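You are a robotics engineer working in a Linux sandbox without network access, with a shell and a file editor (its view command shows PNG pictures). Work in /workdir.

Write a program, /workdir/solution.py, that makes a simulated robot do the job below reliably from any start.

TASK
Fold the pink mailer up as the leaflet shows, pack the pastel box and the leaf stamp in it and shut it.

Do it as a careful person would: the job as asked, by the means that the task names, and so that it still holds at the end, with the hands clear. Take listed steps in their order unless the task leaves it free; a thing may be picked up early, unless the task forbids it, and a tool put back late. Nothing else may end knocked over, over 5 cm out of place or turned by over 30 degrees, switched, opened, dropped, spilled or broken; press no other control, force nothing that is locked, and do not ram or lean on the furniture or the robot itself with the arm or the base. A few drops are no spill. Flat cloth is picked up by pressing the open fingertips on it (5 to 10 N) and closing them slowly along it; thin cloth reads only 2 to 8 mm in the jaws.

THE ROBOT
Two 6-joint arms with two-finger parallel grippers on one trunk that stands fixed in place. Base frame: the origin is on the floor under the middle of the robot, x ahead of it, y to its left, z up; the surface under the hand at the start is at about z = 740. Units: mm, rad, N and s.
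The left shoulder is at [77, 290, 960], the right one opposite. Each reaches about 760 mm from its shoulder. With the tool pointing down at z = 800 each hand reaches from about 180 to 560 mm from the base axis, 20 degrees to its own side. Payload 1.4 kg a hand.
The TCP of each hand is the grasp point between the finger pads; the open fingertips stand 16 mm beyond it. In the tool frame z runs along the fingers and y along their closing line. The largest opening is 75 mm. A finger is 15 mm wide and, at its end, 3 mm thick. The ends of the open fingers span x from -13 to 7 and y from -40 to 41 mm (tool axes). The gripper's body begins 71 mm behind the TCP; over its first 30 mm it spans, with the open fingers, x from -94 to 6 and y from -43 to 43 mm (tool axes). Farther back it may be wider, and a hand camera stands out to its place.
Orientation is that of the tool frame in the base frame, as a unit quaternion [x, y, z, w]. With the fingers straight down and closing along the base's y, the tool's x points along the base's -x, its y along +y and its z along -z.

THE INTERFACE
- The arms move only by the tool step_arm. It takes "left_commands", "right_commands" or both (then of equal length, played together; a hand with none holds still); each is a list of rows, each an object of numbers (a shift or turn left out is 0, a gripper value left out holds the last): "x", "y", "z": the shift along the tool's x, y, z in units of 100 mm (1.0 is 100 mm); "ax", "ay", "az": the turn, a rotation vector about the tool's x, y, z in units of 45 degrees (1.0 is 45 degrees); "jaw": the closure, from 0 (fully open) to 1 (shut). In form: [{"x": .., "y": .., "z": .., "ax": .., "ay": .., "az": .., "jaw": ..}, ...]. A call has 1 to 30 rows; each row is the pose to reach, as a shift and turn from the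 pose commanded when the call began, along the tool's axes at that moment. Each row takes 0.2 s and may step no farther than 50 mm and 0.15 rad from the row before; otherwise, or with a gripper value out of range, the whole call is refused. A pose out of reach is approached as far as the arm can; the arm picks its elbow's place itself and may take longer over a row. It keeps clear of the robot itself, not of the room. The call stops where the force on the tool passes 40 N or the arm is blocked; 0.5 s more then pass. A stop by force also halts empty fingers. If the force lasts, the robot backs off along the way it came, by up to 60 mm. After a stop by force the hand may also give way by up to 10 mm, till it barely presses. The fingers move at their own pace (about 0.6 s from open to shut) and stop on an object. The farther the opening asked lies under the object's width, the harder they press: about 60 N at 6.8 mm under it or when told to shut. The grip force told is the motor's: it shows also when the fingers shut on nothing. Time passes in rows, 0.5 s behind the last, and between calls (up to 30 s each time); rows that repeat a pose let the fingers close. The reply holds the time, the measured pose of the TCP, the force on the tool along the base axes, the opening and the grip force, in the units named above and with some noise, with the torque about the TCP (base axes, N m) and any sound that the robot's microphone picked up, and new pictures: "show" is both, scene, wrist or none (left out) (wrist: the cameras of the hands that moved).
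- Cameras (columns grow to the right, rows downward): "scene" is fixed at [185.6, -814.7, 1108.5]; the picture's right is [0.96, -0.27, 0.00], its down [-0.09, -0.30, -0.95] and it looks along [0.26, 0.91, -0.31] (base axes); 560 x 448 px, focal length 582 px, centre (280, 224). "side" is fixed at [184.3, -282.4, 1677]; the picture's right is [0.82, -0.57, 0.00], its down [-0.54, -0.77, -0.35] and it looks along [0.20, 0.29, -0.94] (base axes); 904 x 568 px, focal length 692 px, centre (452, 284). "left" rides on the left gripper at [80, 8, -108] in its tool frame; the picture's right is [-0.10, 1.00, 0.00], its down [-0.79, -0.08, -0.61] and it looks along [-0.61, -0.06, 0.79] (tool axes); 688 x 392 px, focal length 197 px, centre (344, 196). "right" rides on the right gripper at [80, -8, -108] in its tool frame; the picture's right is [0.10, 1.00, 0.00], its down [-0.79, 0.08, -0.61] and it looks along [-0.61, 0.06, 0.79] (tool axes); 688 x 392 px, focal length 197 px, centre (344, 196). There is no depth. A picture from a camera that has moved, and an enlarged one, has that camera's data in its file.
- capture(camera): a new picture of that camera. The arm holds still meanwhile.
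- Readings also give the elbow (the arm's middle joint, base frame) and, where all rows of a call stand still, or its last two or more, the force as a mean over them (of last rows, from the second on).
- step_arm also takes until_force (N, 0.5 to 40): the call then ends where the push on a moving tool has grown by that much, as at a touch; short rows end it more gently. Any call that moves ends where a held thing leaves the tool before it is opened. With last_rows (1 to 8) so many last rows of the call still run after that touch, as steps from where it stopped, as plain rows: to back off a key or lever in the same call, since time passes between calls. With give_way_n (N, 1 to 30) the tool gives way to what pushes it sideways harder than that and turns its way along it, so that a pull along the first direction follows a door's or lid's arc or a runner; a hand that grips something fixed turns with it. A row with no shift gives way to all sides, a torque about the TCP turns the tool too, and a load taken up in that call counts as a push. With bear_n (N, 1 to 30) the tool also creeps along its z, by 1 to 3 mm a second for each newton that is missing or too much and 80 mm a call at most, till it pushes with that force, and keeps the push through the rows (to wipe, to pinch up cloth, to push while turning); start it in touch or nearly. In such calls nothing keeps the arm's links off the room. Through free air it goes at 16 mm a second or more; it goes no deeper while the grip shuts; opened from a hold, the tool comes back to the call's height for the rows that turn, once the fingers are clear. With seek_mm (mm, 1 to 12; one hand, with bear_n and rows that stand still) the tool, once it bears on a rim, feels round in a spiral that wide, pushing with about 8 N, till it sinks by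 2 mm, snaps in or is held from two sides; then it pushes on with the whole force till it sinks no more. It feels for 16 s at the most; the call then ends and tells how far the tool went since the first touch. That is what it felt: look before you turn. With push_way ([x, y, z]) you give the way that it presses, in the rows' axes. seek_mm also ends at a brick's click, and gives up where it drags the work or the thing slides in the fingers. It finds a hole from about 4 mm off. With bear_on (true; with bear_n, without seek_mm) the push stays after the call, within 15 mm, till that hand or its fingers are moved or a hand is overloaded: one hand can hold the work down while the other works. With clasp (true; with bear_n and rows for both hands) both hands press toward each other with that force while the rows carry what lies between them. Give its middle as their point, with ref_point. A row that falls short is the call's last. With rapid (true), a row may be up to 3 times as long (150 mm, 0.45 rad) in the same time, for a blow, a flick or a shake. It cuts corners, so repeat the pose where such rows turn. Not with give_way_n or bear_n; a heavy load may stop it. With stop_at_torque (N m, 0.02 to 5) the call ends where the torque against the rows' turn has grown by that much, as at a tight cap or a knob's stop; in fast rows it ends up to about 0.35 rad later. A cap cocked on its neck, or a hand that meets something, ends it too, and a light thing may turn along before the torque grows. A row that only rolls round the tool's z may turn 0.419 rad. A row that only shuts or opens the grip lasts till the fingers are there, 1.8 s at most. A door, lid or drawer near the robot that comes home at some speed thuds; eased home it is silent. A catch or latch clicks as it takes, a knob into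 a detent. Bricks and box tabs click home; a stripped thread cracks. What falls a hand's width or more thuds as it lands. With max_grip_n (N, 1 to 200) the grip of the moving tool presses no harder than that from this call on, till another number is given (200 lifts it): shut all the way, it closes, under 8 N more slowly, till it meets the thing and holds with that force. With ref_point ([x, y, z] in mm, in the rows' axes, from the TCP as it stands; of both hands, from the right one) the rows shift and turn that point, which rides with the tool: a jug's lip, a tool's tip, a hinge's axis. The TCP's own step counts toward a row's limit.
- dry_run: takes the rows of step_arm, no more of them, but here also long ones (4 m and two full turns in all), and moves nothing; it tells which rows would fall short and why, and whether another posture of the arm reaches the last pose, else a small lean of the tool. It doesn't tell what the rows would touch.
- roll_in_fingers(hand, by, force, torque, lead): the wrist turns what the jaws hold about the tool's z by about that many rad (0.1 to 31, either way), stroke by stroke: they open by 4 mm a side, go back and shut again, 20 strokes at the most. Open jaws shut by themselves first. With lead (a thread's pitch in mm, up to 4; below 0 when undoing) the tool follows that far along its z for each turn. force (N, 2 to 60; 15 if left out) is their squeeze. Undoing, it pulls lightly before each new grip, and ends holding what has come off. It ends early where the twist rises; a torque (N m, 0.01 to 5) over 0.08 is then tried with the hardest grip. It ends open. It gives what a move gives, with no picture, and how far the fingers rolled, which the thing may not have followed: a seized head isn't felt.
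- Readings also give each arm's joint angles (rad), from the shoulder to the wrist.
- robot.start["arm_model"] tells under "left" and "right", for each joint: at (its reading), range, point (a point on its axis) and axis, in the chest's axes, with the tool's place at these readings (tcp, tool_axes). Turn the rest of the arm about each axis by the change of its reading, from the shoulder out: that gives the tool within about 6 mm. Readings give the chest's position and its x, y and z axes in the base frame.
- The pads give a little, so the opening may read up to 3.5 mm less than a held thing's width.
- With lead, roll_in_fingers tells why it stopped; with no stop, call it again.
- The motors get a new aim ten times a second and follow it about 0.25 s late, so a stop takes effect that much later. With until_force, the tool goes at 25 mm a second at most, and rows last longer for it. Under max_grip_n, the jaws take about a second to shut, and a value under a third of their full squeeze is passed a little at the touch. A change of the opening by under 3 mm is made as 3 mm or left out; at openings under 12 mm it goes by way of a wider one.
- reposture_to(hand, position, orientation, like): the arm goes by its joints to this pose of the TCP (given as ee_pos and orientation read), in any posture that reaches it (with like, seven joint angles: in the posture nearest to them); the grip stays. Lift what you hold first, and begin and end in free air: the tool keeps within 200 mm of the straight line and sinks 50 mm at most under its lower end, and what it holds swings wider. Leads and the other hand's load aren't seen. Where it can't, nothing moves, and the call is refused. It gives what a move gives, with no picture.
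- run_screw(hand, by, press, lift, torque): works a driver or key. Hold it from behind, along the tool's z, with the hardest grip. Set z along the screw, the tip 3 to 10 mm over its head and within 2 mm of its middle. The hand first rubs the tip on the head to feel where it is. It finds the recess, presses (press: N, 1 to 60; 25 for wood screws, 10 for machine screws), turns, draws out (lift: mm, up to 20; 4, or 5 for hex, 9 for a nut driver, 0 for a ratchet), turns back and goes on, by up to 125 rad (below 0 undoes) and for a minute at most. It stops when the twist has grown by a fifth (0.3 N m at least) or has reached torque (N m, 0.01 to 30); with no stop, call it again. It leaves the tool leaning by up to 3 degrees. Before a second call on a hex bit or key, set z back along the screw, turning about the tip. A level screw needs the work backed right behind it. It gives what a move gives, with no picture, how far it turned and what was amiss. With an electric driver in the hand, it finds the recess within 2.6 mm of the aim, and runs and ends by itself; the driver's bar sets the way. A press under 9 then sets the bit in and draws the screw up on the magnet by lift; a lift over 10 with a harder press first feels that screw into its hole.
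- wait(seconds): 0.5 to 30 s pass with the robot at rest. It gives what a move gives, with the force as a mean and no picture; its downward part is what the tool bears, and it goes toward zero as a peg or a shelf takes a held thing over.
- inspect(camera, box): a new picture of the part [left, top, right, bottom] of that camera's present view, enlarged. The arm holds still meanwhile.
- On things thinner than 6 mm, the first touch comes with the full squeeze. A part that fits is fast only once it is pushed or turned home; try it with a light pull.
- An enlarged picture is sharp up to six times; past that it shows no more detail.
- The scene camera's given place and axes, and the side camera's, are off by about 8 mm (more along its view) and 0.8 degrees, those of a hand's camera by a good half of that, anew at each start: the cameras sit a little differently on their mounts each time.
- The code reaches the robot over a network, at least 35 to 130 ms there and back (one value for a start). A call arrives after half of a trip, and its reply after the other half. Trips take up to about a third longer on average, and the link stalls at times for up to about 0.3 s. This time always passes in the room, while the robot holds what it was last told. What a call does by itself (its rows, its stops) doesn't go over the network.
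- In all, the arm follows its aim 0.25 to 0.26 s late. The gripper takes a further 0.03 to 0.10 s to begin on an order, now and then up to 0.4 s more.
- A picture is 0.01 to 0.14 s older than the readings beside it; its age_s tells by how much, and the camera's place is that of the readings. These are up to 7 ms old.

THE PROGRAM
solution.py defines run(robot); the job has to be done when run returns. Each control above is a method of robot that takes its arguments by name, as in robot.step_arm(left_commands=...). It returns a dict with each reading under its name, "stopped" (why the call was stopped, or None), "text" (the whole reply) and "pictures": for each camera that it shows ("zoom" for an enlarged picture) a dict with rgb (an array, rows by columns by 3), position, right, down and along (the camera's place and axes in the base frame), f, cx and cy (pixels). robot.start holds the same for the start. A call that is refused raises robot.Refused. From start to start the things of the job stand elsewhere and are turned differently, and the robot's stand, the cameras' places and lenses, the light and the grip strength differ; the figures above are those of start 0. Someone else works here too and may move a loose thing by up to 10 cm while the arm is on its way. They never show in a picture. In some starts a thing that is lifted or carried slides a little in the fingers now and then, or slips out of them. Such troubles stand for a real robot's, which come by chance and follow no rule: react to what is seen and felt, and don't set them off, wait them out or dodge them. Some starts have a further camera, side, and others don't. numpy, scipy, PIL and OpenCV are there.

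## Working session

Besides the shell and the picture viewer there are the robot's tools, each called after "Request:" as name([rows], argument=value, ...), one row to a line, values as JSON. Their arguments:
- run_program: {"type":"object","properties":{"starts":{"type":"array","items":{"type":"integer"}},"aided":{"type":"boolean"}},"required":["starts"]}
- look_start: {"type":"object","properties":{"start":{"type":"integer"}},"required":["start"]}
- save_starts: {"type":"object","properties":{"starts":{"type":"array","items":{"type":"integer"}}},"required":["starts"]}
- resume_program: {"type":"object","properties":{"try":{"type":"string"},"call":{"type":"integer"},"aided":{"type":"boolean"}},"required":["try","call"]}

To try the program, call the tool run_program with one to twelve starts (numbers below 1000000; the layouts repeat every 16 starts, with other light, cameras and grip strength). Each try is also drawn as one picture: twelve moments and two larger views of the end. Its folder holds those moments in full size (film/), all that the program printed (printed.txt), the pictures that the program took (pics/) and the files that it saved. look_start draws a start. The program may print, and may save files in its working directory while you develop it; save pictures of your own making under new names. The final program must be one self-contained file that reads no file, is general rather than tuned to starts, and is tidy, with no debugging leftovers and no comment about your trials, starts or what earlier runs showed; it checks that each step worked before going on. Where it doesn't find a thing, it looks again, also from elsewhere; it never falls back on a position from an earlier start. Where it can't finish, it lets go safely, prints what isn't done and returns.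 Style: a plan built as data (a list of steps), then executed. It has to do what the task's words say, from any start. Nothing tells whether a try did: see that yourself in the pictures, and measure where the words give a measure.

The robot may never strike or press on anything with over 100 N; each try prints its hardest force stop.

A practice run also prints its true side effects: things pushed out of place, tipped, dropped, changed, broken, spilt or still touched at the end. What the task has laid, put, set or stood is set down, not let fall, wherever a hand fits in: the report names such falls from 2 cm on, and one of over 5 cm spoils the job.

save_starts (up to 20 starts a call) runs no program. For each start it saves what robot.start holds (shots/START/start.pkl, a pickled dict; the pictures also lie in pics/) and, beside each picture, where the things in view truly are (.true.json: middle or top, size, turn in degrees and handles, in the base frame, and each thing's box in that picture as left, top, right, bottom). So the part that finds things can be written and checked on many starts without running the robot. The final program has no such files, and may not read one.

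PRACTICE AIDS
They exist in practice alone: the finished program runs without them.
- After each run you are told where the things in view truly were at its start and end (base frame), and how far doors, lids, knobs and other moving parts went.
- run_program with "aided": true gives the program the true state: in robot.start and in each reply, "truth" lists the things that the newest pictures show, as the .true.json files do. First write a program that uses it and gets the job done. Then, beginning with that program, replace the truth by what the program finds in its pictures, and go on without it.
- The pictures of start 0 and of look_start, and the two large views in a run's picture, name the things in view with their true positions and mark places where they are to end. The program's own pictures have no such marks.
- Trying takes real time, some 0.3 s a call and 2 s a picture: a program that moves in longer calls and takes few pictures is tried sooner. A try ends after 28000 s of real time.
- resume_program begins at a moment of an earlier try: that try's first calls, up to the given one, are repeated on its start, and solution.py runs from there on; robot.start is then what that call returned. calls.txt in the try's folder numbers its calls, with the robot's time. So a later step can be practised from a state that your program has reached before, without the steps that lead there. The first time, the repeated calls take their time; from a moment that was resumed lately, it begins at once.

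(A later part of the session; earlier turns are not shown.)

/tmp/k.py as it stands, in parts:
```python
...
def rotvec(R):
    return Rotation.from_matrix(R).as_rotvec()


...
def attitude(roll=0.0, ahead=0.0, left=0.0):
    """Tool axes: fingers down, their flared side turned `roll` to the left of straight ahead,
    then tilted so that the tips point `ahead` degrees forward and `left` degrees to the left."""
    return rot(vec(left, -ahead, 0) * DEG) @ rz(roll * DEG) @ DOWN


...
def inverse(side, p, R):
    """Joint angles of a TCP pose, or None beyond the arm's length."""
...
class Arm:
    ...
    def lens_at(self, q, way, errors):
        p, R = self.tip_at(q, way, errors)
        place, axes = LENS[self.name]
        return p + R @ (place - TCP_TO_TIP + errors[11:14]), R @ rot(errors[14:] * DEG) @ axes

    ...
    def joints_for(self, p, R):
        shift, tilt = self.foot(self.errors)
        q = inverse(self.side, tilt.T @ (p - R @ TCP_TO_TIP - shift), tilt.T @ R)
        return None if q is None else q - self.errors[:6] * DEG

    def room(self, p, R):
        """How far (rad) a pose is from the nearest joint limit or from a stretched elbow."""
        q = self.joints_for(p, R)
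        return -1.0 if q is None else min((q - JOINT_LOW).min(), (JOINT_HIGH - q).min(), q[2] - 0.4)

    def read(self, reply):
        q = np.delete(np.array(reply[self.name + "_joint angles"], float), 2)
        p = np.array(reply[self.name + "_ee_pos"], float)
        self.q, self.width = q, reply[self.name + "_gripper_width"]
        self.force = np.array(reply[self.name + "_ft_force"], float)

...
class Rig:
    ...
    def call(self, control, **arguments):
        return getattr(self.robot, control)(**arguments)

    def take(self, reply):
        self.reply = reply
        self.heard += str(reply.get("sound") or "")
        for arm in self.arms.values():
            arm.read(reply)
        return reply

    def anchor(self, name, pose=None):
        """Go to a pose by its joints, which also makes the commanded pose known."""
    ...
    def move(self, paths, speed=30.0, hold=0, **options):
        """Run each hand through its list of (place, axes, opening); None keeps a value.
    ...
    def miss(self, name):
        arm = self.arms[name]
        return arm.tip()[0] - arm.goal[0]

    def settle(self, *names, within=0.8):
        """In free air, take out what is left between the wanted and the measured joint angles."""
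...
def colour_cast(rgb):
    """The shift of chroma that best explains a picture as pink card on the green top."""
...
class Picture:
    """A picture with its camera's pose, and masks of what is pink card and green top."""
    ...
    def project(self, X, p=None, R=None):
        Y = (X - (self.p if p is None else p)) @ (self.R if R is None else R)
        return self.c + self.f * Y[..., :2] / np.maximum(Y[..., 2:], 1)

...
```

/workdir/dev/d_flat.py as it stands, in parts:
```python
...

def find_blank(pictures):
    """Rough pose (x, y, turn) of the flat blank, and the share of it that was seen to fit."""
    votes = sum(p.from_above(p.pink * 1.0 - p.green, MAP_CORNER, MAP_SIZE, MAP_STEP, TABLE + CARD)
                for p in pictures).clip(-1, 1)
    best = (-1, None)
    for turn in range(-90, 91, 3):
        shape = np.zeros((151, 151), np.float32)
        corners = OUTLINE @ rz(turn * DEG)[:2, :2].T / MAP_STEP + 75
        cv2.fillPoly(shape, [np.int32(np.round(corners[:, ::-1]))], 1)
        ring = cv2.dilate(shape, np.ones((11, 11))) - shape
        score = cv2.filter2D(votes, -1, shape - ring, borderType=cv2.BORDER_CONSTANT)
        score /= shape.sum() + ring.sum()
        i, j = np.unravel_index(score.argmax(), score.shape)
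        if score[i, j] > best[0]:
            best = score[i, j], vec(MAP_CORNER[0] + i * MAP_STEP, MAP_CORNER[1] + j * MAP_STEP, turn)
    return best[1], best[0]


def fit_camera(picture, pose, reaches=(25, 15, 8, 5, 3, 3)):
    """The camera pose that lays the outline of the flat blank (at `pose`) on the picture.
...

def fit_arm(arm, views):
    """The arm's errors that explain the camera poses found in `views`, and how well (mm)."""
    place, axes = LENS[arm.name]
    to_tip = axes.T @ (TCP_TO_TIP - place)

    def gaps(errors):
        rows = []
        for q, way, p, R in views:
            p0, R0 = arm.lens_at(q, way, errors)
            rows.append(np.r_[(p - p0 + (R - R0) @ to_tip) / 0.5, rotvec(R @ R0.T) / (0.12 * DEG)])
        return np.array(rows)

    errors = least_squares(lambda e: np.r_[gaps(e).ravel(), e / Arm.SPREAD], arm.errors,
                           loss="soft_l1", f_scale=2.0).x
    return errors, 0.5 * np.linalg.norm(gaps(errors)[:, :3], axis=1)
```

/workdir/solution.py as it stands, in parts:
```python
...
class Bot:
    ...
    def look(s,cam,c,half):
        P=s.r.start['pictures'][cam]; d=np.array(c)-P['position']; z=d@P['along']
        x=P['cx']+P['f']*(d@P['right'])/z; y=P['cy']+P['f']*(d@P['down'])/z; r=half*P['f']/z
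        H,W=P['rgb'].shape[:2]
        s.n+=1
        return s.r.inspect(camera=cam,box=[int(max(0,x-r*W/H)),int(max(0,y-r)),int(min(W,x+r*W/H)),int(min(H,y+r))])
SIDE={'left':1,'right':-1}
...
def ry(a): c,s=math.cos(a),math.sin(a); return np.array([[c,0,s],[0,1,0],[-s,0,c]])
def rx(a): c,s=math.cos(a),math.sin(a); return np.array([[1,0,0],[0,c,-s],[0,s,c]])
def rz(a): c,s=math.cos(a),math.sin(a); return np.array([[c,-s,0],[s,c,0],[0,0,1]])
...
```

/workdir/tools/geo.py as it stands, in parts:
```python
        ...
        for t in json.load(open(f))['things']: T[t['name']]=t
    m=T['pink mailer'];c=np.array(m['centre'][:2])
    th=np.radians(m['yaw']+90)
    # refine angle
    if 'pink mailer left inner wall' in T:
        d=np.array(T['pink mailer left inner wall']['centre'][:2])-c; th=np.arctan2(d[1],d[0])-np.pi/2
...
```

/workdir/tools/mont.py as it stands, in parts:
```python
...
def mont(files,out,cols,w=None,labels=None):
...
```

```bash
cd /workdir; python3 - <<'E'
s=open('dev/d_flat.py').read()
i=s.index('def fit_arm(')
s=s[:i]+'''def placed(pose):
    """Origin and axes of the mailer's frame at a pose (x, y, turn)."""
    return vec(pose[0], pose[1], TABLE), rz(pose[2] * DEG)


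def camera_on_blank(picture, near):
    """The camera's place and axes in the frame of the flat blank, or None."""
    pose, share = find_blank([picture], near)
    if share < 0.2:
        return None
    p, R, weights, agree = fit_camera(picture, pose)
    if agree < 90 or np.linalg.eigvalsh(weights)[0] < (0.1 if picture.camera in SIDE else 0):
        return None
    origin, axes = placed(pose)
    return axes.T @ (p - origin), axes.T @ R


def fit_arms(arms, views, pose):
    """Both arms' errors and the blank's pose, from views (hand, joints, way, place, axes).
    Returns the pose and each view's misfit at the fingertips (mm)."""
    def gaps(x):
        origin, axes = placed(x[:3])
        rows = []
        for name, q, way, p, R in views:
            place, lens = LENS[name]
            p0, R0 = arms[name].lens_at(q, way, x[3:20] if name == "left" else x[20:])
            at_tip = origin + axes @ p - p0 + (axes @ R - R0) @ lens.T @ (TCP_TO_TIP - place)
            rows.append(np.r_[at_tip / 0.5, rotvec(axes @ R @ R0.T) / (0.12 * DEG)])
        return np.array(rows)

    x = least_squares(lambda x: np.r_[gaps(x).ravel(), x[3:] / np.tile(Arm.SPREAD, 2)],
                      np.r_[pose, np.zeros(34)], max_nfev=15).x
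    x = least_squares(lambda x: np.r_[gaps(x).ravel(), x[3:] / np.tile(Arm.SPREAD, 2)],
                      x, loss="soft_l1", f_scale=2.0, max_nfev=25).x
    arms["left"].errors, arms["right"].errors = x[3:20], x[20:]
    return x[:3], 0.5 * np.linalg.norm(gaps(x)[:, :3], axis=1)


'''
s=s.replace('def find_blank(pictures):','def find_blank(pictures, near=None):')
s=s.replace('''    for turn in range(-90, 91, 3):
''','''    for turn in np.arange(-90, 91, 3) if near is None else near[2] + np.arange(-12, 13, 2):
''')
open('dev/d_flat.py','w').write(s)
E
cat > dev/h_job.py <<'E'
# ----------------------------------------------------------------------------------------------
# The job
# ----------------------------------------------------------------------------------------------
# Looks at the flat blank for the left hand (mirrored for the right one):
# fingertips ahead of, beside and above the blank's middle; roll, tilt ahead, tilt inwards.
SURVEY = [(60, 90, 150, 0, 0, 0), (20, 30, 110, -45, 20, 10), (-10, -10, 130, -90, 5, 25),
          (-20, 60, 70, -100, -10, 5), (30, 20, 120, -125, 15, 10), (90, 30, 80, -20, 25, 30),
          (100, 90, 140, 35, 15, 10), (60, 130, 70, 10, -10, 20), (0, 70, 190, -60, 0, 30)]


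class Job:
    def __init__(self, robot):
        self.rig = Rig(robot)
        self.arms = self.rig.arms
        self.casts = {name: colour_cast(data["rgb"]) for name, data in robot.start["pictures"].items()}
        self.scene = robot.start["pictures"]["scene"]
        self.scene = Picture(self.scene, self.casts["scene"], "scene")
        self.pose = None

    # ---- looking ------------------------------------------------------------------------------
    def picture(self, camera, around=None, radius=0.0):
        """A new picture with its camera's calibrated pose, enlarged around a point if given."""
        if around is None:
            data = self.rig.take(self.rig.call("capture", camera=camera))["pictures"][camera]
        else:
            x, y = self.scene.project(around)
            r = radius * self.scene.f / np.linalg.norm(around - self.scene.p)
            rows, columns = self.scene.rgb.shape[:2]
            box = np.clip([x - r, y - 0.8 * r, x + r, y + 0.8 * r], 0, [columns, rows] * 2)
            data = self.rig.call("inspect", camera=camera, box=[int(v) for v in box])["pictures"]["zoom"]
        picture = Picture(data, self.casts[camera], camera)
        if camera in self.arms:
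            arm = self.arms[camera]
            picture.p, picture.R = arm.lens_at(arm.q, arm.way, arm.errors)
        else:
            picture.p, picture.R = self.scene.p, self.scene.R
        return picture

    def rest_pose(self, name):
        side = SIDE[name]
        return vec(290, side * 330, 930), attitude(-side * 30), 0.0

    def rest(self, *names):
        self.rig.move({n: self.rest_pose(n) for n in names or SIDE}, speed=40)

    def calibrate(self):
        for name in SIDE:
            self.rig.anchor(name)
        self.rest()
        pose, share = find_blank([self.picture("scene")])
        views = []
        for name, side in SIDE.items():
            arm = self.arms[name]
            for ahead, beside, above, roll, forth, inwards in SURVEY:
                R = attitude(side * roll, forth, -side * inwards)
                p = vec(max(pose[0] + ahead, 300), pose[1] + side * beside, TABLE + above)
                while arm.room(p, R) < 0.08:
                    p += 0.1 * (vec(330, side * 170, p[2]) - p)
                    R = R @ rot(0.05 * rotvec(R.T @ attitude(-side * 40, 10, -side * 10)))
                self.rig.move({name: (p, R, 0.0)}, speed=40)
                picture = self.picture(name)
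                seen = camera_on_blank(picture, pose)
                self.note("survey", name, p, "miss", self.rig.miss(name), arm.lag() / DEG, arm.way, seen is not None)
                if seen:
                    views.append((name, arm.q, arm.way.copy(), *seen))
            self.rest(name)
        self.pose, misfit = fit_arms(self.arms, views, pose)
        self.note("pose", self.pose, misfit, *[a.errors for a in self.arms.values()])
        picture = self.picture("scene", vec(self.pose[0] + 50, self.pose[1], TABLE), 290)
        p, R = camera_on_blank(picture, pose)
        origin, axes = placed(self.pose)
        self.scene.p, self.scene.R = origin + axes @ p, axes @ R
        for arm in self.arms.values():
            arm.goal = arm.tip()
            arm.wanted = arm.joints_for(*arm.goal)

    def note(self, *words):
        pass

    def at(self, u, v, z):
        origin, axes = placed(self.pose)
        return origin + axes @ vec(u, v, z)

    def turned(self, roll=0.0, ahead=0.0, left=0.0):
        return rz(self.pose[2] * DEG) @ attitude(roll, ahead, left)


E
cat > dev/z_dev.py <<'E'
# ======== development harness ========
import pickle, time, os, traceback
from PIL import Image
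np.set_printoptions(precision=1, suppress=True, linewidth=220)
LOG = open("log.txt", "w")
def log(*w):
    print(*[round(x, 2) if isinstance(x, float) else x for x in w], file=LOG, flush=True)
Job.note = lambda self, *w: log(f"[{self.rig.n}]", *w)
def _call(self, control, **a):
    self.n += 1
    return getattr(self.robot, control)(**a)
Rig.n = 0
Rig.call = _call
def save(job, tag):
    r, job.rig.robot = job.rig.robot, None
    rep, job.rig.reply = job.rig.reply, None
    d = dict(job.__dict__); d['rig'] = dict(job.rig.__dict__); d['arms'] = {n: dict(a.__dict__) for n, a in job.arms.items()}
    d['rig'].pop('arms'); d['scene'] = {k: v for k, v in job.scene.__dict__.items() if k in ('p', 'R', 'f', 'c', 'rgb', 'camera')}
    pickle.dump(d, open(f"st_{tag}_{job.rig.n}.pkl", "wb"))
    job.rig.robot, job.rig.reply = r, rep
def load(robot, blob):
    import base64, zlib
    d = pickle.loads(zlib.decompress(base64.b64decode(blob)))
    job = Job.__new__(Job); job.__dict__.update(d)
    job.rig = Rig.__new__(Rig); job.rig.__dict__.update(d['rig']); job.rig.robot = robot
    job.arms = job.rig.arms = {n: Arm(n) for n in SIDE}
    for n in SIDE: job.arms[n].__dict__.update(d['arms'][n])
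    job.scene = Picture.__new__(Picture); job.scene.__dict__.update(d['scene'])
    return job
SHORT = {'front wall': 'F', 'back wall': 'B', 'lid': 'L', 'tuck flap': 'T', 'front ear': 'fe', 'back ear': 'be', 'outer wall': 'o', 'wall top': 't', 'inner wall': 'i', 'lid wing': 'w'}
def truth_line(r):
    out = []
    for t in r.get('truth') or []:
        n = t['name'].replace('pink mailer ', '')
        if 'now' in t:
            s = n[0] if n.startswith(('left', 'right')) else ''
            out.append(f"{s}{SHORT[n.replace('left ', '').replace('right ', '')]}={t['now']:.0f}")
        elif n == 'pink mailer': out.insert(0, f"M{t['centre']} {t['yaw'] + 90:.0f} tilt{t['tilt']}")
    return ' '.join(out[:1] + sorted(out[1:]))
def local(job, name):
    o, a = placed(job.pose); return a.T @ (job.arms[name].tip()[0] - o)
def snap(job, tag, cam='scene', at=(0, 0, 40), half=150):
    """Enlarged picture of a fixed camera (or a hand's picture), saved under a tag, and the truth logged."""
    if cam in SIDE:
        r = job.rig.call('capture', camera=cam); im = r['pictures'][cam]['rgb']
    else:
        P = job.fixed[cam]; d = job.at(*at) - P['position']; z = d @ P['along']
        x = P['cx'] + P['f'] * (d @ P['right']) / z; y = P['cy'] + P['f'] * (d @ P['down']) / z; q = half * P['f'] / z; H, W = P['shape']
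        r = job.rig.call('inspect', camera=cam, box=[int(max(0, x - q)), int(max(0, y - q * H / W)), int(min(W, x + q)), int(min(H, y + q * H / W))]); im = r['pictures']['zoom']['rgb']
    Image.fromarray(im).save(f"s{job.rig.n:03d}_{tag}.jpg", quality=92)
    job.note(tag, truth_line(r), '| L', local(job, 'left'), 'R', local(job, 'right'))
def run(robot):
    if RESUME: job = load(robot, RESUME)
    else:
        job = Job(robot)
        job.fixed = {c: {**{k: np.array(v) for k, v in p.items() if k != 'rgb'}, 'shape': p['rgb'].shape[:2]} for c, p in robot.start['pictures'].items() if c not in SIDE}
    try: experiment(job)
    except Exception: log(traceback.format_exc()); print(traceback.format_exc()[-400:])
E
cat > build.py <<'E'
#!/usr/bin/env python3
"""build.py experiment.py [state.pkl]"""
import sys,glob,base64,zlib
src=''.join(open(f).read() for f in sorted(glob.glob('dev/[a-y]_*.py')))
blob=repr(base64.b64encode(zlib.compress(open(sys.argv[2],'rb').read())).decode()) if len(sys.argv)>2 else 'None'
open('solution.py','w').write(src+open('dev/z_dev.py').read()+open(sys.argv[1]).read()+f'\nRESUME={blob}\n')
compile(open('solution.py').read(),'s','exec')
E
chmod +x build.py; mkdir -p ex; cat > ex/1.py <<'E'
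def experiment(job):
    job.calibrate(); save(job,'cal')
    g=job.rig; at=job.at; T=job.turned
    g.move({'left':[(at(20,50,60),T(-90,0,-25),0),(at(20,50,5),None,None)]}); g.settle('left')
    g.move({'left':(at(20,50,-22),None,None)},speed=8)
    R=T(90-90,0,0)
    R=T(90,20,0)
    g.move({'right':[(at(-125,-45,70),R,0),(at(-125,-45,8),R,0)]}); job.note(g.miss('right')); g.settle('right'); job.note(g.miss('right'))
    g.move({'right':(at(-122,-45,-2),R,0)},speed=4); snap(job,'down','scene',(-90,-45,20),70)
    g.move({'right':(at(-106,-45,-2),R,0)},speed=3); snap(job,'push','scene',(-90,-45,20),70)
    save(job,'push')
    def arc(a,r): return at(-51.6-r*math.cos(a*DEG),-45,1.5+r*math.sin(a*DEG))
    for a in(8,16,30,50):
        g.move({'right':(arc(a,52),R,0)},speed=3); snap(job,f'a{a}','scene',(-90,-45,20),70)
E
./build.py ex/1.py
```

```text
(no output)
```

Request:
run_program(starts=[3], aided=true)

```text
start 3: the program ran to its end; ended at 4 s after 4 calls; force stops 0; side effects: none; picture: runs/006_start3/film.png
truly, at the start (base frame, mm): pink mailer middle [375.0, -65.0, 741.0], turned -95.0 degrees; pastel box middle [371.0, 290.0, 749.0], turned -29.0 degrees; pink mailer inside top [379.0, -66.0, 743.0], turned -95.0 degrees; leaf stamp middle [412.0, -328.0, 749.0], turned -77.0 degrees; pink mailer right wall top middle [363.0, -218.0, 741.0], turned to -0.0 degrees (shut 90.0, open 0.0); pink mailer right outer wall middle [365.0, -184.0, 741.0], turned to -0.0 degrees (shut 90.0, open 0.0); pink mailer right inner wall middle [360.0, -251.0, 741.0], turned to -0.0 degrees (shut 90.0, open 0.0); pink mailer right front ear middle [286.0, -166.0, 741.0], turned to -0.0 degrees (shut 90.0, open 0.0); pink mailer left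 front ear middle [303.0, 48.0, 741.0], turned to -0.0 degrees (shut 90.0, open 0.0); pink mailer left inner wall middle [389.0, 120.0, 741.0], turned to -0.0 degrees (shut 90.0, open 0.0); pink mailer left wall top middle [387.0, 87.0, 741.0], turned to -0.0 degrees (shut 90.0, open 0.0); pink mailer left outer wall middle [384.0, 53.0, 741.0], turned to -0.0 degrees (shut 90.0, open 0.0); pink mailer right back ear middle [447.0, -179.0, 741.0], turned to 0.0 degrees (shut 90.0, open 0.0); pink mailer front wall middle [293.0, -59.0, 741.0], turned to 0.0 degrees (shut 90.0, open 0.0); pink mailer left back ear middle [463.0, 35.0, 741.0], turned to 0.0 degrees (shut 90.0, open 0.0); pink mailer back wall middle [457.0, -72.0, 741.0], turned to -0.0 degrees (shut 90.0, open 0.0)
truly, at the end (base frame, mm): pink mailer middle [375.0, -65.0, 741.0], turned -95.0 degrees; pastel box middle [371.0, 290.0, 749.0], turned -29.0 degrees; pink mailer inside top [379.0, -66.0, 743.0], turned -95.0 degrees; leaf stamp middle [412.0, -328.0, 749.0], turned -77.0 degrees; pink mailer right inner wall middle [360.0, -251.0, 741.0], turned to -0.0 degrees (shut 90.0, open 0.0); pink mailer right wall top middle [363.0, -218.0, 741.0], turned to -0.0 degrees (shut 90.0, open 0.0); pink mailer right front ear middle [286.0, -166.0, 741.0], turned to -0.0 degrees (shut 90.0, open 0.0); pink mailer right outer wall middle [365.0, -184.0, 741.0], turned to -0.0 degrees (shut 90.0, open 0.0); pink mailer right back ear middle [447.0, -179.0, 741.0], turned to 0.0 degrees (shut 90.0, open 0.0); pink mailer left inner wall middle [389.0, 120.0, 741.0], turned to -0.0 degrees (shut 90.0, open 0.0); pink mailer left wall top middle [387.0, 87.0, 741.0], turned to -0.0 degrees (shut 90.0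, open 0.0); pink mailer front wall middle [293.0, -59.0, 741.0], turned to 0.0 degrees (shut 90.0, open 0.0); pink mailer left front ear middle [303.0, 48.0, 741.0], turned to -0.0 degrees (shut 90.0, open 0.0); pink mailer right lid wing middle [529.0, -177.0, 741.0], turned to 0.0 degrees (shut 90.0, open 0.0); yellow t-shirt middle [472.0, -573.0, 762.0], its own corners (two of the hem, then the upper outer ends) [[421.0, -580.0, 745.0], [440.0, -571.0, 742.0], [510.0, -630.0, 741.0], [388.0, -495.0, 741.0]], the middle of its top edge [520.0, -529.0, 742.0], 22% lying open; pink mailer left outer wall middle [384.0, 53.0, 741.0], turned to -0.0 degrees (shut 90.0, open 0.0)
truly, parts that move: pink mailer right wall top turns from 90 (shut) to 0 (open) degrees: -0 at the start, -0 to -0 on the way, -0 at the end; pink mailer right outer wall turns from 90 (shut) to 0 (open) degrees: -0 at the start, -0 to -0 on the way, -0 at the end; pink mailer right inner wall turns from 90 (shut) to 0 (open) degrees: -0 at the start, -0 to -0 on the way, -0 at the end; pink mailer right front ear turns from 90 (shut) to 0 (open) degrees: -0 at the start, -0 to -0 on the way, -0 at the end; pink mailer left front ear turns from 90 (shut) to 0 (open) degrees: -0 at the start, -0 to -0 on the way, -0 at the end; pink mailer left inner wall turns from 90 (shut) to 0 (open) degrees: -0 at the start, -0 to -0 on the way, -0 at the end; pink mailer left wall top turns from 90 (shut) to 0 (open) degrees: -0 at the start, -0 to -0 on the way, -0 at the end; pink mailer left outer wall turns from 90 (shut) to 0 (open) degrees: -0 at the start, -0 to -0 on the way, -0 at the end
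("capture", camera=camera))["pictures"][camera]
           ~~~~~~~~~~~~~^^^^^^^^^^^^^^^^^^^^^^^^^^^^^^^^^^^^^^^^^
  File "solution.py", line 189, in take
    arm.read(reply)
    ~~~~~~~~^^^^^^^
  File "solution.py", line 147, in read
    q = np.delete(np.array(reply[self.name + "_joint angles"], float), 2)
                           ~~~~~^^^^^^^^^^^^^^^^^^^^^^^^^^^^^
KeyError: 'left_joint angles'
```

```bash
cd /workdir; d=$(ls -d runs/* | tail -1); echo $d; cat $d/log.txt; ls $d
```

```text
runs/006_start3
Traceback (most recent call last):
  File "solution.py", line 624, in run
    try: experiment(job)
         ~~~~~~~~~~^^^^^
  File "solution.py", line 627, in experiment
    job.calibrate(); save(job,'cal')
    ~~~~~~~~~~~~~^^
  File "solution.py", line 530, in calibrate
    pose, share = find_blank([self.picture("scene")])
                              ~~~~~~~~~~~~^^^^^^^^^
  File "solution.py", line 504, in picture
    data = self.rig.take(self.rig.call("capture", camera=camera))["pictures"][camera]
           ~~~~~~~~~~~~~^^^^^^^^^^^^^^^^^^^^^^^^^^^^^^^^^^^^^^^^^
  File "solution.py", line 189, in take
    arm.read(reply)
    ~~~~~~~~^^^^^^^
  File "solution.py", line 147, in read
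    q = np.delete(np.array(reply[self.name + "_joint angles"], float), 2)
                           ~~~~~^^^^^^^^^^^^^^^^^^^^^^^^^^^^^
KeyError: 'left_joint angles'

calls.txt
film
film.png
log.txt
pics
printed.txt
solution.py
```

```bash
cd /workdir; python3 - <<'E'
s=open('dev/h_job.py').read()
s=s.replace('''self.rig.take(self.rig.call("capture", camera=camera))["pictures"][camera]''','''self.rig.call("capture", camera=camera)["pictures"][camera]''')
s=s.replace('''            arm = self.arms[camera]
            picture.p''','''            arm = self.arms[camera]
            place, axes = LENS[camera]
            arm.q = inverse(arm.side, picture.p - picture.R @ axes.T @ place, picture.R @ axes.T)
            picture.p''')
open('dev/h_job.py','w').write(s)
E
./build.py ex/1.py
```

```text
(no output)
```

Request:
run_program(starts=[3], aided=true)

```text
start 3: the program ran to its end; ended at 92 s after 65 calls; force stops 0; side effects: swap box is still touched; picture: runs/007_start3/film.png
truly, at the start (base frame, mm): pink mailer middle [375.0, -65.0, 741.0], turned -95.0 degrees; pastel box middle [371.0, 290.0, 749.0], turned -29.0 degrees; pink mailer inside top [379.0, -66.0, 743.0], turned -95.0 degrees; leaf stamp middle [412.0, -328.0, 749.0], turned -77.0 degrees; pink mailer right wall top middle [363.0, -218.0, 741.0], turned to -0.0 degrees (shut 90.0, open 0.0); pink mailer right outer wall middle [365.0, -184.0, 741.0], turned to -0.0 degrees (shut 90.0, open 0.0); pink mailer right inner wall middle [360.0, -251.0, 741.0], turned to -0.0 degrees (shut 90.0, open 0.0); pink mailer right front ear middle [286.0, -166.0, 741.0], turned to -0.0 degrees (shut 90.0, open 0.0); pink mailer left front ear middle [303.0, 48.0, 741.0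], turned to -0.0 degrees (shut 90.0, open 0.0); pink mailer left inner wall middle [389.0, 120.0, 741.0], turned to -0.0 degrees (shut 90.0, open 0.0); pink mailer left wall top middle [387.0, 87.0, 741.0], turned to -0.0 degrees (shut 90.0, open 0.0); pink mailer left outer wall middle [384.0, 53.0, 741.0], turned to -0.0 degrees (shut 90.0, open 0.0); pink mailer right back ear middle [447.0, -179.0, 741.0], turned to 0.0 degrees (shut 90.0, open 0.0); pink mailer front wall middle [293.0, -59.0, 741.0], turned to 0.0 degrees (shut 90.0, open 0.0); pink mailer left back ear middle [463.0, 35.0, 741.0], turned to 0.0 degrees (shut 90.0, open 0.0); pink mailer back wall middle [457.0, -72.0, 741.0], turned to -0.0 degrees (shut 90.0, open 0.0)
truly, at the end (base frame, mm): pink mailer middle [376.0, -66.0, 741.0], turned -94.0 degrees; pastel box middle [371.0, 290.0, 749.0], turned -29.0 degrees; pink mailer inside top [380.0, -66.0, 743.0], turned -94.0 degrees; leaf stamp middle [412.0, -328.0, 749.0], turned -77.0 degrees; pink mailer left outer wall middle [384.0, 53.0, 741.0], turned to 0.0 degrees (shut 90.0, open 0.0); pink mailer front wall middle [294.0, -60.0, 742.0], turned to 0.0 degrees (shut 90.0, open 0.0); pink mailer left back ear middle [463.0, 36.0, 741.0], turned to 0.0 degrees (shut 90.0, open 0.0); pink mailer back wall middle [458.0, -72.0, 741.0], turned to 0.0 degrees (shut 90.0, open 0.0); pink mailer right front ear middle [288.0, -168.0, 742.0], turned to -0.0 degrees (shut 90.0, open 0.0); pink mailer left wall top middle [386.0, 86.0, 742.0], turned to -0.0 degrees (shut 90.0, open 0.0); pink mailer left front ear middle [303.0, 47.0, 742.0], turned to 0.0 degrees (shut 90.0, open 0.0); pink mailer left inner wall middle [389.0, 119.0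, 742.0], turned to -0.0 degrees (shut 90.0, open 0.0); pink mailer right outer wall middle [367.0, -185.0, 742.0], turned to 0.0 degrees (shut 90.0, open 0.0); pink mailer left lid wing middle [545.0, 22.0, 742.0], turned to 0.0 degrees (shut 90.0, open 0.0); pink mailer lid middle [538.0, -77.0, 742.0], turned to -0.0 degrees (shut 90.0, open 0.0); pink mailer right wall top middle [365.0, -219.0, 742.0], turned to -0.0 degrees (shut 90.0, open 0.0)
truly, parts that move: pink mailer right wall top turns from 90 (shut) to 0 (open) degrees: -0 at the start, -0 to -0 on the way, -0 at the end; pink mailer right outer wall turns from 90 (shut) to 0 (open) degrees: -0 at the start, -0 to -0 on the way, 0 at the end; pink mailer right inner wall turns from 90 (shut) to 0 (open) degrees: -0 at the start, -0 to -0 on the way, -0 at the end; pink mailer right front ear turns from 90 (shut) to 0 (open) degrees: -0 at the start, -0 to -0 on the way, -0 at the end; pink mailer left front ear turns from 90 (shut) to 0 (open) degrees: -0 at the start, -0 to -0 on the way, 0 at the end; pink mailer left inner wall turns from 90 (shut) to 0 (open) degrees: -0 at the start, -0 to -0 on the way, -0 at the end; pink mailer left wall top turns from 90 (shut) to 0 (open) degrees: -0 at the start, -0 to -0 on the way, -0 at the end; pink mailer left outer wall turns from 90 (shut) to 0 (open) degrees: -0 at the start, -0 to -0 on the way, 0 at the end
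```

```bash
cd /workdir; d=$(ls -d runs/* | tail -1); echo $d; cat $d/log.txt; ls $d
```

```text
runs/007_start3
[6] survey left [425.6  50.1 890. ] miss [ 0.9 -0.5  0.3] [-0.   0.1 -0.1  0.3 -0.1  0.1] [ 1.  1. -1.  1.  1.  1.] True
[8] survey left [408. -38. 850.] miss [-2.5  2.5 -3.8] [-0.  -0.  -0.8  0.2 -0.1 -0. ] [ 1. -1.  1. -1.  1. -1.] True
[10] survey left [378. -78. 870.] miss [ 0.4 -1.4  0.4] [-0.1 -0.   0.1  0.2 -0.1 -0. ] [ 1.  1. -1.  1. -1. -1.] True
[12] survey left [368.  -8. 810.] miss [ 2.4 -0.1  0.9] [0.2 0.1 0.  0.2 0.1 0.4] [-1.  1. -1.  1.  1. -1.] True
[14] survey left [418. -48. 860.] miss [-2.7  1.7 -4.3] [-0.1 -0.2 -0.5 -0.   0.   0.2] [ 1. -1.  1. -1.  1. -1.] True
[16] survey left [478. -38. 820.] miss [-2.5  2.1 -4.3] [ 0.1 -0.1 -0.6  0.2  0.3 -0. ] [-1. -1.  1. -1.  1.  1.] True
[18] survey left [488.  22. 880.] miss [ 1.7  1.3 -0.2] [ 0.2 -0.2  0.3 -0.1 -0.   0. ] [-1.  1. -1.  1.  1.  1.] True
[20] survey left [448.  62. 810.] miss [1.6 1.6 0.9] [ 0.2 -0.2  0.6 -0.4 -0.1  0.2] [-1.  1. -1.  1. -1. -1.] True
[22] survey left [388.   2. 930.] miss [-1.2  0.7 -3. ] [ 0.1 -0.1 -0.6  0.3  0.2  0.1] [ 1. -1.  1. -1. -1. -1.] True
[25] survey right [ 448. -158.  890.] miss [ 0.9 -0.8 -1.1] [ 0.  -0.2  0.1  0.1 -0.3 -0.2] [ 1.  1. -1.  1.  1.  1.] True
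[27] survey right [408. -98. 850.] miss [-2.  -0.7 -1.2] [-0.1 -0.  -0.2 -0.2 -0.2 -0.1] [ 1.  -1.   1.  -1.  -0.4 -1. ] True
[29] survey right [378. -58. 870.] miss [ 0.6  1.  -1.2] [-0.1 -0.4  0.4 -0.1  0.  -0. ] [ 1.  1. -1.  1. -1. -1.] True
[31] survey right [ 368. -128.  810.] miss [ 0.8  0.4 -0.7] [-0.1 -0.4  0.4 -0.2 -0.1  0.1] [-1.  1. -1.  1.  1. -1.] True
[33] survey right [418. -88. 860.] miss [-1.9 -1.3 -1.3] [-0.   0.  -0.2 -0.2 -0.   0.1] [ 1. -1.  1. -1.  1. -1.] True
[35] survey right [478. -98. 820.] miss [-2.7 -0.3 -4. ] [ 0.  -0.4 -0.3  0.   0.1 -0.3] [-1.  1.  1. -1. -1.  1.] True
[37] survey right [ 488. -158.  880.] miss [ 0.3 -0.1 -2.2] [ 0.  -0.4  0.1  0.1  0.1  0.2] [-1.  1. -1.  1.  1.  1.] True
[39] survey right [ 448. -198.  810.] miss [ 0.4  0.4 -0.2] [ 0.  -0.2  0.3 -0.1  0.1  0. ] [-1.  1. -1.  1. -1. -1.] True
[41] survey right [ 388. -138.  930.] miss [-1.8 -0.2 -1.7] [-0.  -0.1 -0.3 -0.1  0.1  0.3] [ 1. -1.  1.  1. -1. -1.] True
[42] pose [373.7 -63.9  -4.5] [0.2 0.4 0.9 1.5 0.2 0.2 0.5 0.7 0.6 0.6 0.5 1.4 1.3 0.7 0.7 0.7 1.1 1.2] [-0.5 -0.4  0.6  0.1 -1.2 -1.   0.5  1.1 -5.4  0.2 -0.2 -6.6  4.2 -3.5 -0.2  0.6 -0.1] [-0.1 -0.1  0.9 -0.7 -0.3  2.3 -0.5 -1.1 -5.7 -0.1 -0.8  1.9  0.3  0.2 -0.3  0.4  0. ]
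[50] [-3.1 -5.2 -2.7]
[53] [-0.   0.2 -0.4]
[55] down M[375.0, -65.0, 741.0] -5 tilt0 B=0 F=0 L=-0 lbe=0 lfe=0 li=-0 lo=0 lt=-0 lw=0 rfe=-0 ro=0 rt=-0 | L [20.5 50.   1. ] R [-121.2  -44.7   -2.3]
[57] push M[375.0, -65.0, 741.0] -5 tilt0 B=0 F=0 L=-0 lbe=0 lfe=0 li=-0 lo=0 lt=-0 lw=0 rfe=-0 ro=0 rt=-0 | L [21.  49.7  1.1] R [-112.8  -43.9   -3.6]
[59] a8 M[376.0, -66.0, 741.0] -4 tilt0 B=0 F=0 L=-0 lbe=0 lfe=0 li=-0 lo=0 lt=-0 lw=0 rfe=-0 ro=0 rt=-0 | L [21.3 49.5  1.2] R [-105.2  -41.4    7.7]
[61] a16 M[376.0, -66.0, 741.0] -4 tilt0 B=0 F=0 L=-0 lbe=0 lfe=0 li=-0 lo=0 lt=-0 lw=0 rfe=-0 ro=0 rt=-0 | L [21.3 49.5  1.2] R [-103.6  -41.8   15.1]
[63] a30 M[376.0, -66.0, 741.0] -4 tilt0 B=0 F=0 L=-0 lbe=0 lfe=0 li=-0 lo=0 lt=-0 lw=0 rfe=-0 ro=0 rt=-0 | L [21.3 49.5  1.2] R [-98.3 -42.2  26.7]
[65] a50 M[376.0, -66.0, 741.0] -4 tilt0 B=0 F=0 L=-0 lbe=0 lfe=0 li=-0 lo=0 lt=-0 lw=0 rfe=-0 ro=0 rt=-0 | L [21.2 49.3  1.2] R [-85.5 -42.9  41.7]
calls.txt
film
film.png
log.txt
pics
printed.txt
s055_down.jpg
s057_push.jpg
s059_a8.jpg
s061_a16.jpg
s063_a30.jpg
s065_a50.jpg
solution.py
st_cal_43.pkl
st_push_57.pkl
```

```bash
cd /workdir; cat > tools/show.py <<'E'
import sys,glob,os
sys.path.append('tools'); from mont import mont
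# show.py [cols] [width] [pattern] [rundir]
cols=int(sys.argv[1]) if len(sys.argv)>1 else 4; w=int(sys.argv[2]) if len(sys.argv)>2 else 400
pat=sys.argv[3] if len(sys.argv)>3 else 's*.jpg'
d=sys.argv[4] if len(sys.argv)>4 else max(glob.glob('runs/*'),key=lambda x:int(os.path.basename(x).split('_')[0]))
F=sorted(f for p in pat.split(',') for f in glob.glob(d+'/'+p))
mont(F,'v/a.png',cols,w,[os.path.basename(f) for f in F]); print(d,len(F))
E
python3 tools/show.py 3 500; cat runs/007_start3/calls.txt | sed -n '40,60p' | tr '\n' ';'
```

```text
runs/007_start3 6
40 63.3 s step_arm;41 63.3 s capture;42 66.2 s step_arm;43 68.0 s inspect;44 72.2 s step_arm;45 73.0 s step_arm;46 73.8 s step_arm;47 74.6 s step_arm;48 75.3 s step_arm;49 76.7 s step_arm;50 80.5 s step_arm;51 81.3 s step_arm;52 82.0 s step_arm;53 82.8 s step_arm;54 84.0 s step_arm;55 84.1 s inspect;56 85.9 s step_arm;57 85.9 s inspect;58 87.3 s step_arm;59 87.4 s inspect;60 88.6 s step_arm;
```

View /workdir/v/a.png

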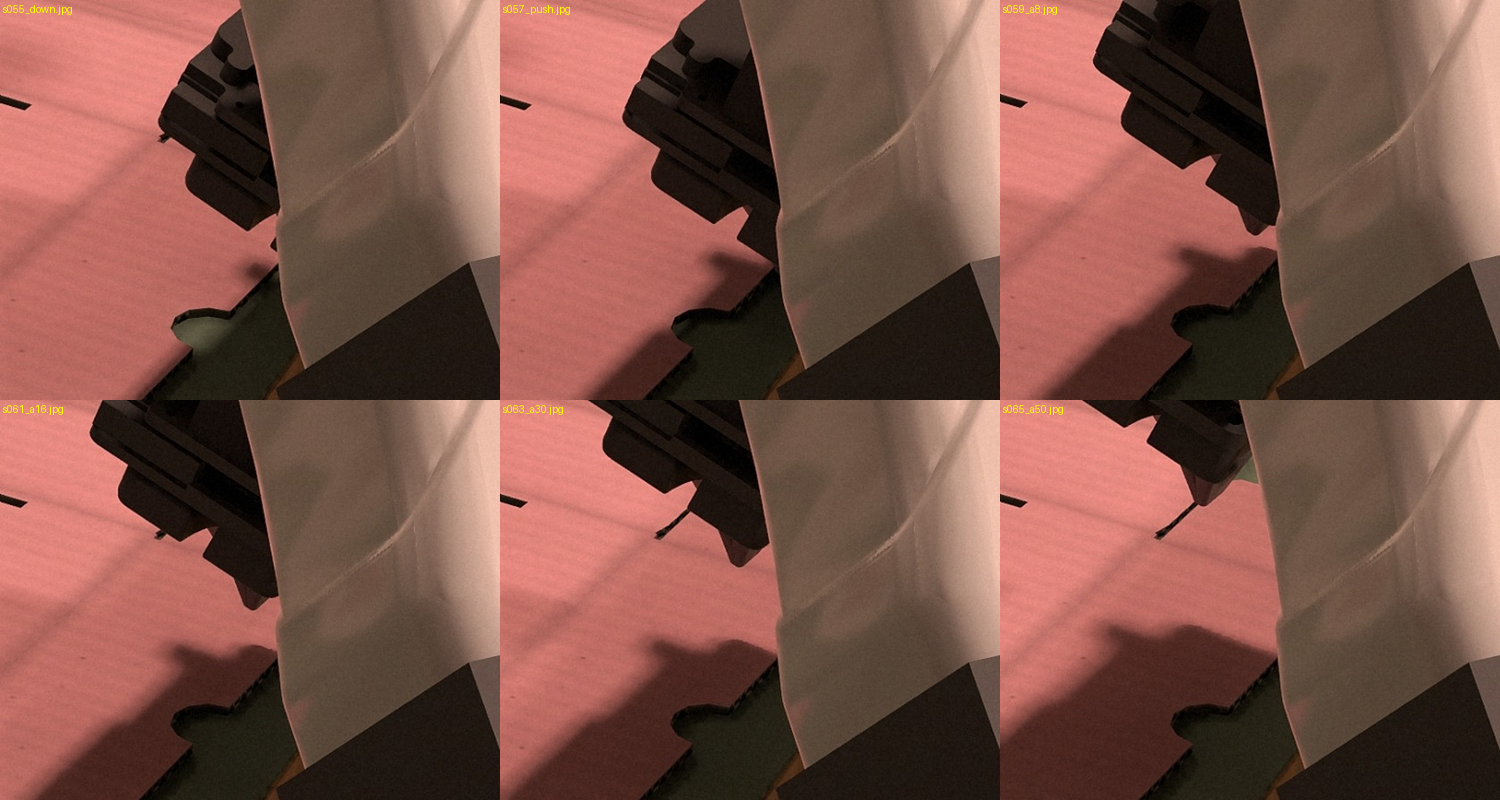

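```bash
cd /workdir; cat > ex/2.py <<'E'
def experiment(job):
    g=job.rig; at=job.at; T=job.turned; D=[]
    for n,s in SIDE.items():
        g.move({n:(at(20,s*20,60),T(-s*60,0,-s*10),75)},hold=3)
        r=g.call('capture',camera=n); z=g.call('inspect',camera=n,box=[260,140,430,235])
        D.append((n,'open',r['pictures'][n],z['pictures']['zoom']))
        g.move({n:(None,None,0)},hold=3)
        r=g.call('capture',camera=n); z=g.call('inspect',camera=n,box=[290,150,400,215])
        D.append((n,'shut',r['pictures'][n],z['pictures']['zoom']))
        for tx,ty in((0,0),(-30,0),(20,0),(0,30),(0,-15)):
            R=T(-s*70)@rx(s*tx*DEG)@ry(ty*DEG); P=at(10,s*30,0)
            if job.arms[n].room(P,R)<0.02: log('skip',tx,ty); continue
            g.move({n:(P+vec(0,0,25),R,0)}); g.move({n:(P+vec(0,0,-6),R,0)},speed=5,hold=1)
            pic=job.picture(n); v=camera_on_blank(pic,job.pose); o,a=placed(job.pose)
            log(n,tx,ty,local(job,n),v and a.T@(pic.p-o)-v[0]); D.append((n,'touch',v,a.T@job.arms[n].tip()[1],a.T@(pic.p-o),a.T@pic.R))
            g.move({n:(P+vec(0,0,25),R,0)})
        g.move({n:(at(20,s*20,90),None,0)}); job.rest(n)
    pickle.dump(D,open('tips.pkl','wb'))
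E
./build.py ex/2.py runs/007_start3/st_cal_43.pkl
```

```text
(no output)
```

Request:
resume_program(try="007_start3", call=43)

```text
start 3: the program ran to its end; ended at 131 s after 44 calls; force stops 0; side effects: none; picture: runs/008_start3/film.png
truly, at the start (base frame, mm): pink mailer middle [375.0, -65.0, 741.0], turned -95.0 degrees; pastel box middle [371.0, 290.0, 749.0], turned -29.0 degrees; pink mailer inside top [379.0, -66.0, 743.0], turned -95.0 degrees; leaf stamp middle [412.0, -328.0, 749.0], turned -77.0 degrees; pink mailer right wall top middle [363.0, -218.0, 741.0], turned to -0.0 degrees (shut 90.0, open 0.0); pink mailer right outer wall middle [365.0, -184.0, 741.0], turned to -0.0 degrees (shut 90.0, open 0.0); pink mailer right inner wall middle [360.0, -251.0, 741.0], turned to -0.0 degrees (shut 90.0, open 0.0); pink mailer right front ear middle [286.0, -166.0, 741.0], turned to -0.0 degrees (shut 90.0, open 0.0); pink mailer left front ear middle [303.0, 48.0, 741.0], turned to -0.0 degrees (shut 90.0, open 0.0); pink mailer left inner wall middle [389.0, 120.0, 741.0], turned to -0.0 degrees (shut 90.0, open 0.0); pink mailer left wall top middle [387.0, 87.0, 741.0], turned to -0.0 degrees (shut 90.0, open 0.0); pink mailer left outer wall middle [384.0, 53.0, 741.0], turned to -0.0 degrees (shut 90.0, open 0.0); pink mailer right back ear middle [447.0, -179.0, 741.0], turned to 0.0 degrees (shut 90.0, open 0.0); pink mailer front wall middle [293.0, -59.0, 741.0], turned to 0.0 degrees (shut 90.0, open 0.0); pink mailer left back ear middle [463.0, 35.0, 741.0], turned to 0.0 degrees (shut 90.0, open 0.0); pink mailer back wall middle [457.0, -72.0, 741.0], turned to -0.0 degrees (shut 90.0, open 0.0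)
truly, at the end (base frame, mm): pink mailer middle [375.0, -65.0, 742.0], turned -95.0 degrees; pastel box middle [371.0, 290.0, 749.0], turned -29.0 degrees; pink mailer inside top [379.0, -66.0, 743.0], turned -95.0 degrees; leaf stamp middle [412.0, -328.0, 749.0], turned -77.0 degrees; pink mailer right inner wall middle [360.0, -251.0, 742.0], turned to -0.0 degrees (shut 90.0, open 0.0); pink mailer right wall top middle [363.0, -218.0, 742.0], turned to -0.0 degrees (shut 90.0, open 0.0); pink mailer right outer wall middle [366.0, -184.0, 742.0], turned to 0.0 degrees (shut 90.0, open 0.0); pink mailer right front ear middle [286.0, -166.0, 742.0], turned to 0.0 degrees (shut 90.0, open 0.0); pink mailer right back ear middle [447.0, -179.0, 742.0], turned to 0.0 degrees (shut 90.0, open 0.0); pink mailer left inner wall middle [390.0, 120.0, 742.0], turned to -0.0 degrees (shut 90.0, open 0.0); pink mailer left wall top middle [387.0, 87.0, 742.0], turned to -0.0 degrees (shut 90.0, open 0.0); pink mailer front wall middle [293.0, -59.0, 742.0], turned to 0.0 degrees (shut 90.0, open 0.0); pink mailer right lid wing middle [529.0, -177.0, 742.0], turned to 0.0 degrees (shut 90.0, open 0.0); pink mailer left front ear middle [303.0, 48.0, 742.0], turned to 0.0 degrees (shut 90.0, open 0.0); yellow t-shirt middle [472.0, -573.0, 762.0], its own corners (two of the hem, then the upper outer ends) [[421.0, -580.0, 745.0], [440.0, -571.0, 742.0], [510.0, -630.0, 741.0], [388.0, -495.0, 741.0]], the middle of its top edge [520.0, -529.0, 742.0], 22% lying open; pink mailer left outer wall middle [384.0, 53.0, 742.0], turned to 0.0 degrees (shut 90.0, open 0.0)
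truly, parts that move: pink mailer right wall top turns from 90 (shut) to 0 (open) degrees: -0 at the start, -0 to -0 on the way, -0 at the end; pink mailer right outer wall turns from 90 (shut) to 0 (open) degrees: -0 at the start, -0 to -0 on the way, 0 at the end; pink mailer right inner wall turns from 90 (shut) to 0 (open) degrees: -0 at the start, -0 to -0 on the way, -0 at the end; pink mailer right front ear turns from 90 (shut) to 0 (open) degrees: -0 at the start, -0 to -0 on the way, 0 at the end; pink mailer left front ear turns from 90 (shut) to 0 (open) degrees: -0 at the start, -0 to -0 on the way, 0 at the end; pink mailer left inner wall turns from 90 (shut) to 0 (open) degrees: -0 at the start, -0 to -0 on the way, -0 at the end; pink mailer left wall top turns from 90 (shut) to 0 (open) degrees: -0 at the start, -0 to -0 on the way, -0 at the end; pink mailer left outer wall turns from 90 (shut) to 0 (open) degrees: -0 at the start, -0 to -0 on the way, 0 at the end
```

```bash
cd /workdir; d=$(ls -d runs/* | tail -1); echo $d; cat $d/log.txt; head -3 $d/calls.txt; tail -2 $d/calls.txt; python3 tools/show.py 2 688 'pics/*zoom.png'
```

```text
runs/008_start3
left 0 0 [ 7.1 31.7 -0.4] [ 0.6 -0.9 -0. ]
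left -30 0 [ 7.5 32.6  0.5] [-0.7 -1.2 -0.5]
skip 20 0
skip 0 30
left 0 -15 [ 8.2 33.1  1.1] [-0.3 -0.7 -0.4]
right 0 0 [  7.5 -32.3  -1. ] [0.6 1.3 0.1]
right -30 0 [  7.5 -34.1   0.2] [-0.7  1.4 -0.6]
right 20 0 [  7.7 -32.2   0.1] [1.1 0.9 0.8]
skip 0 30
right 0 -15 [  6.7 -31.8   0.4] [ 0.5  0.7 -0.5]
1 1.1 s reposture_to
2 1.9 s reposture_to
3 4.1 s step_arm
86 128.6 s step_arm
87 131.2 s step_arm
runs/008_start3 5
```

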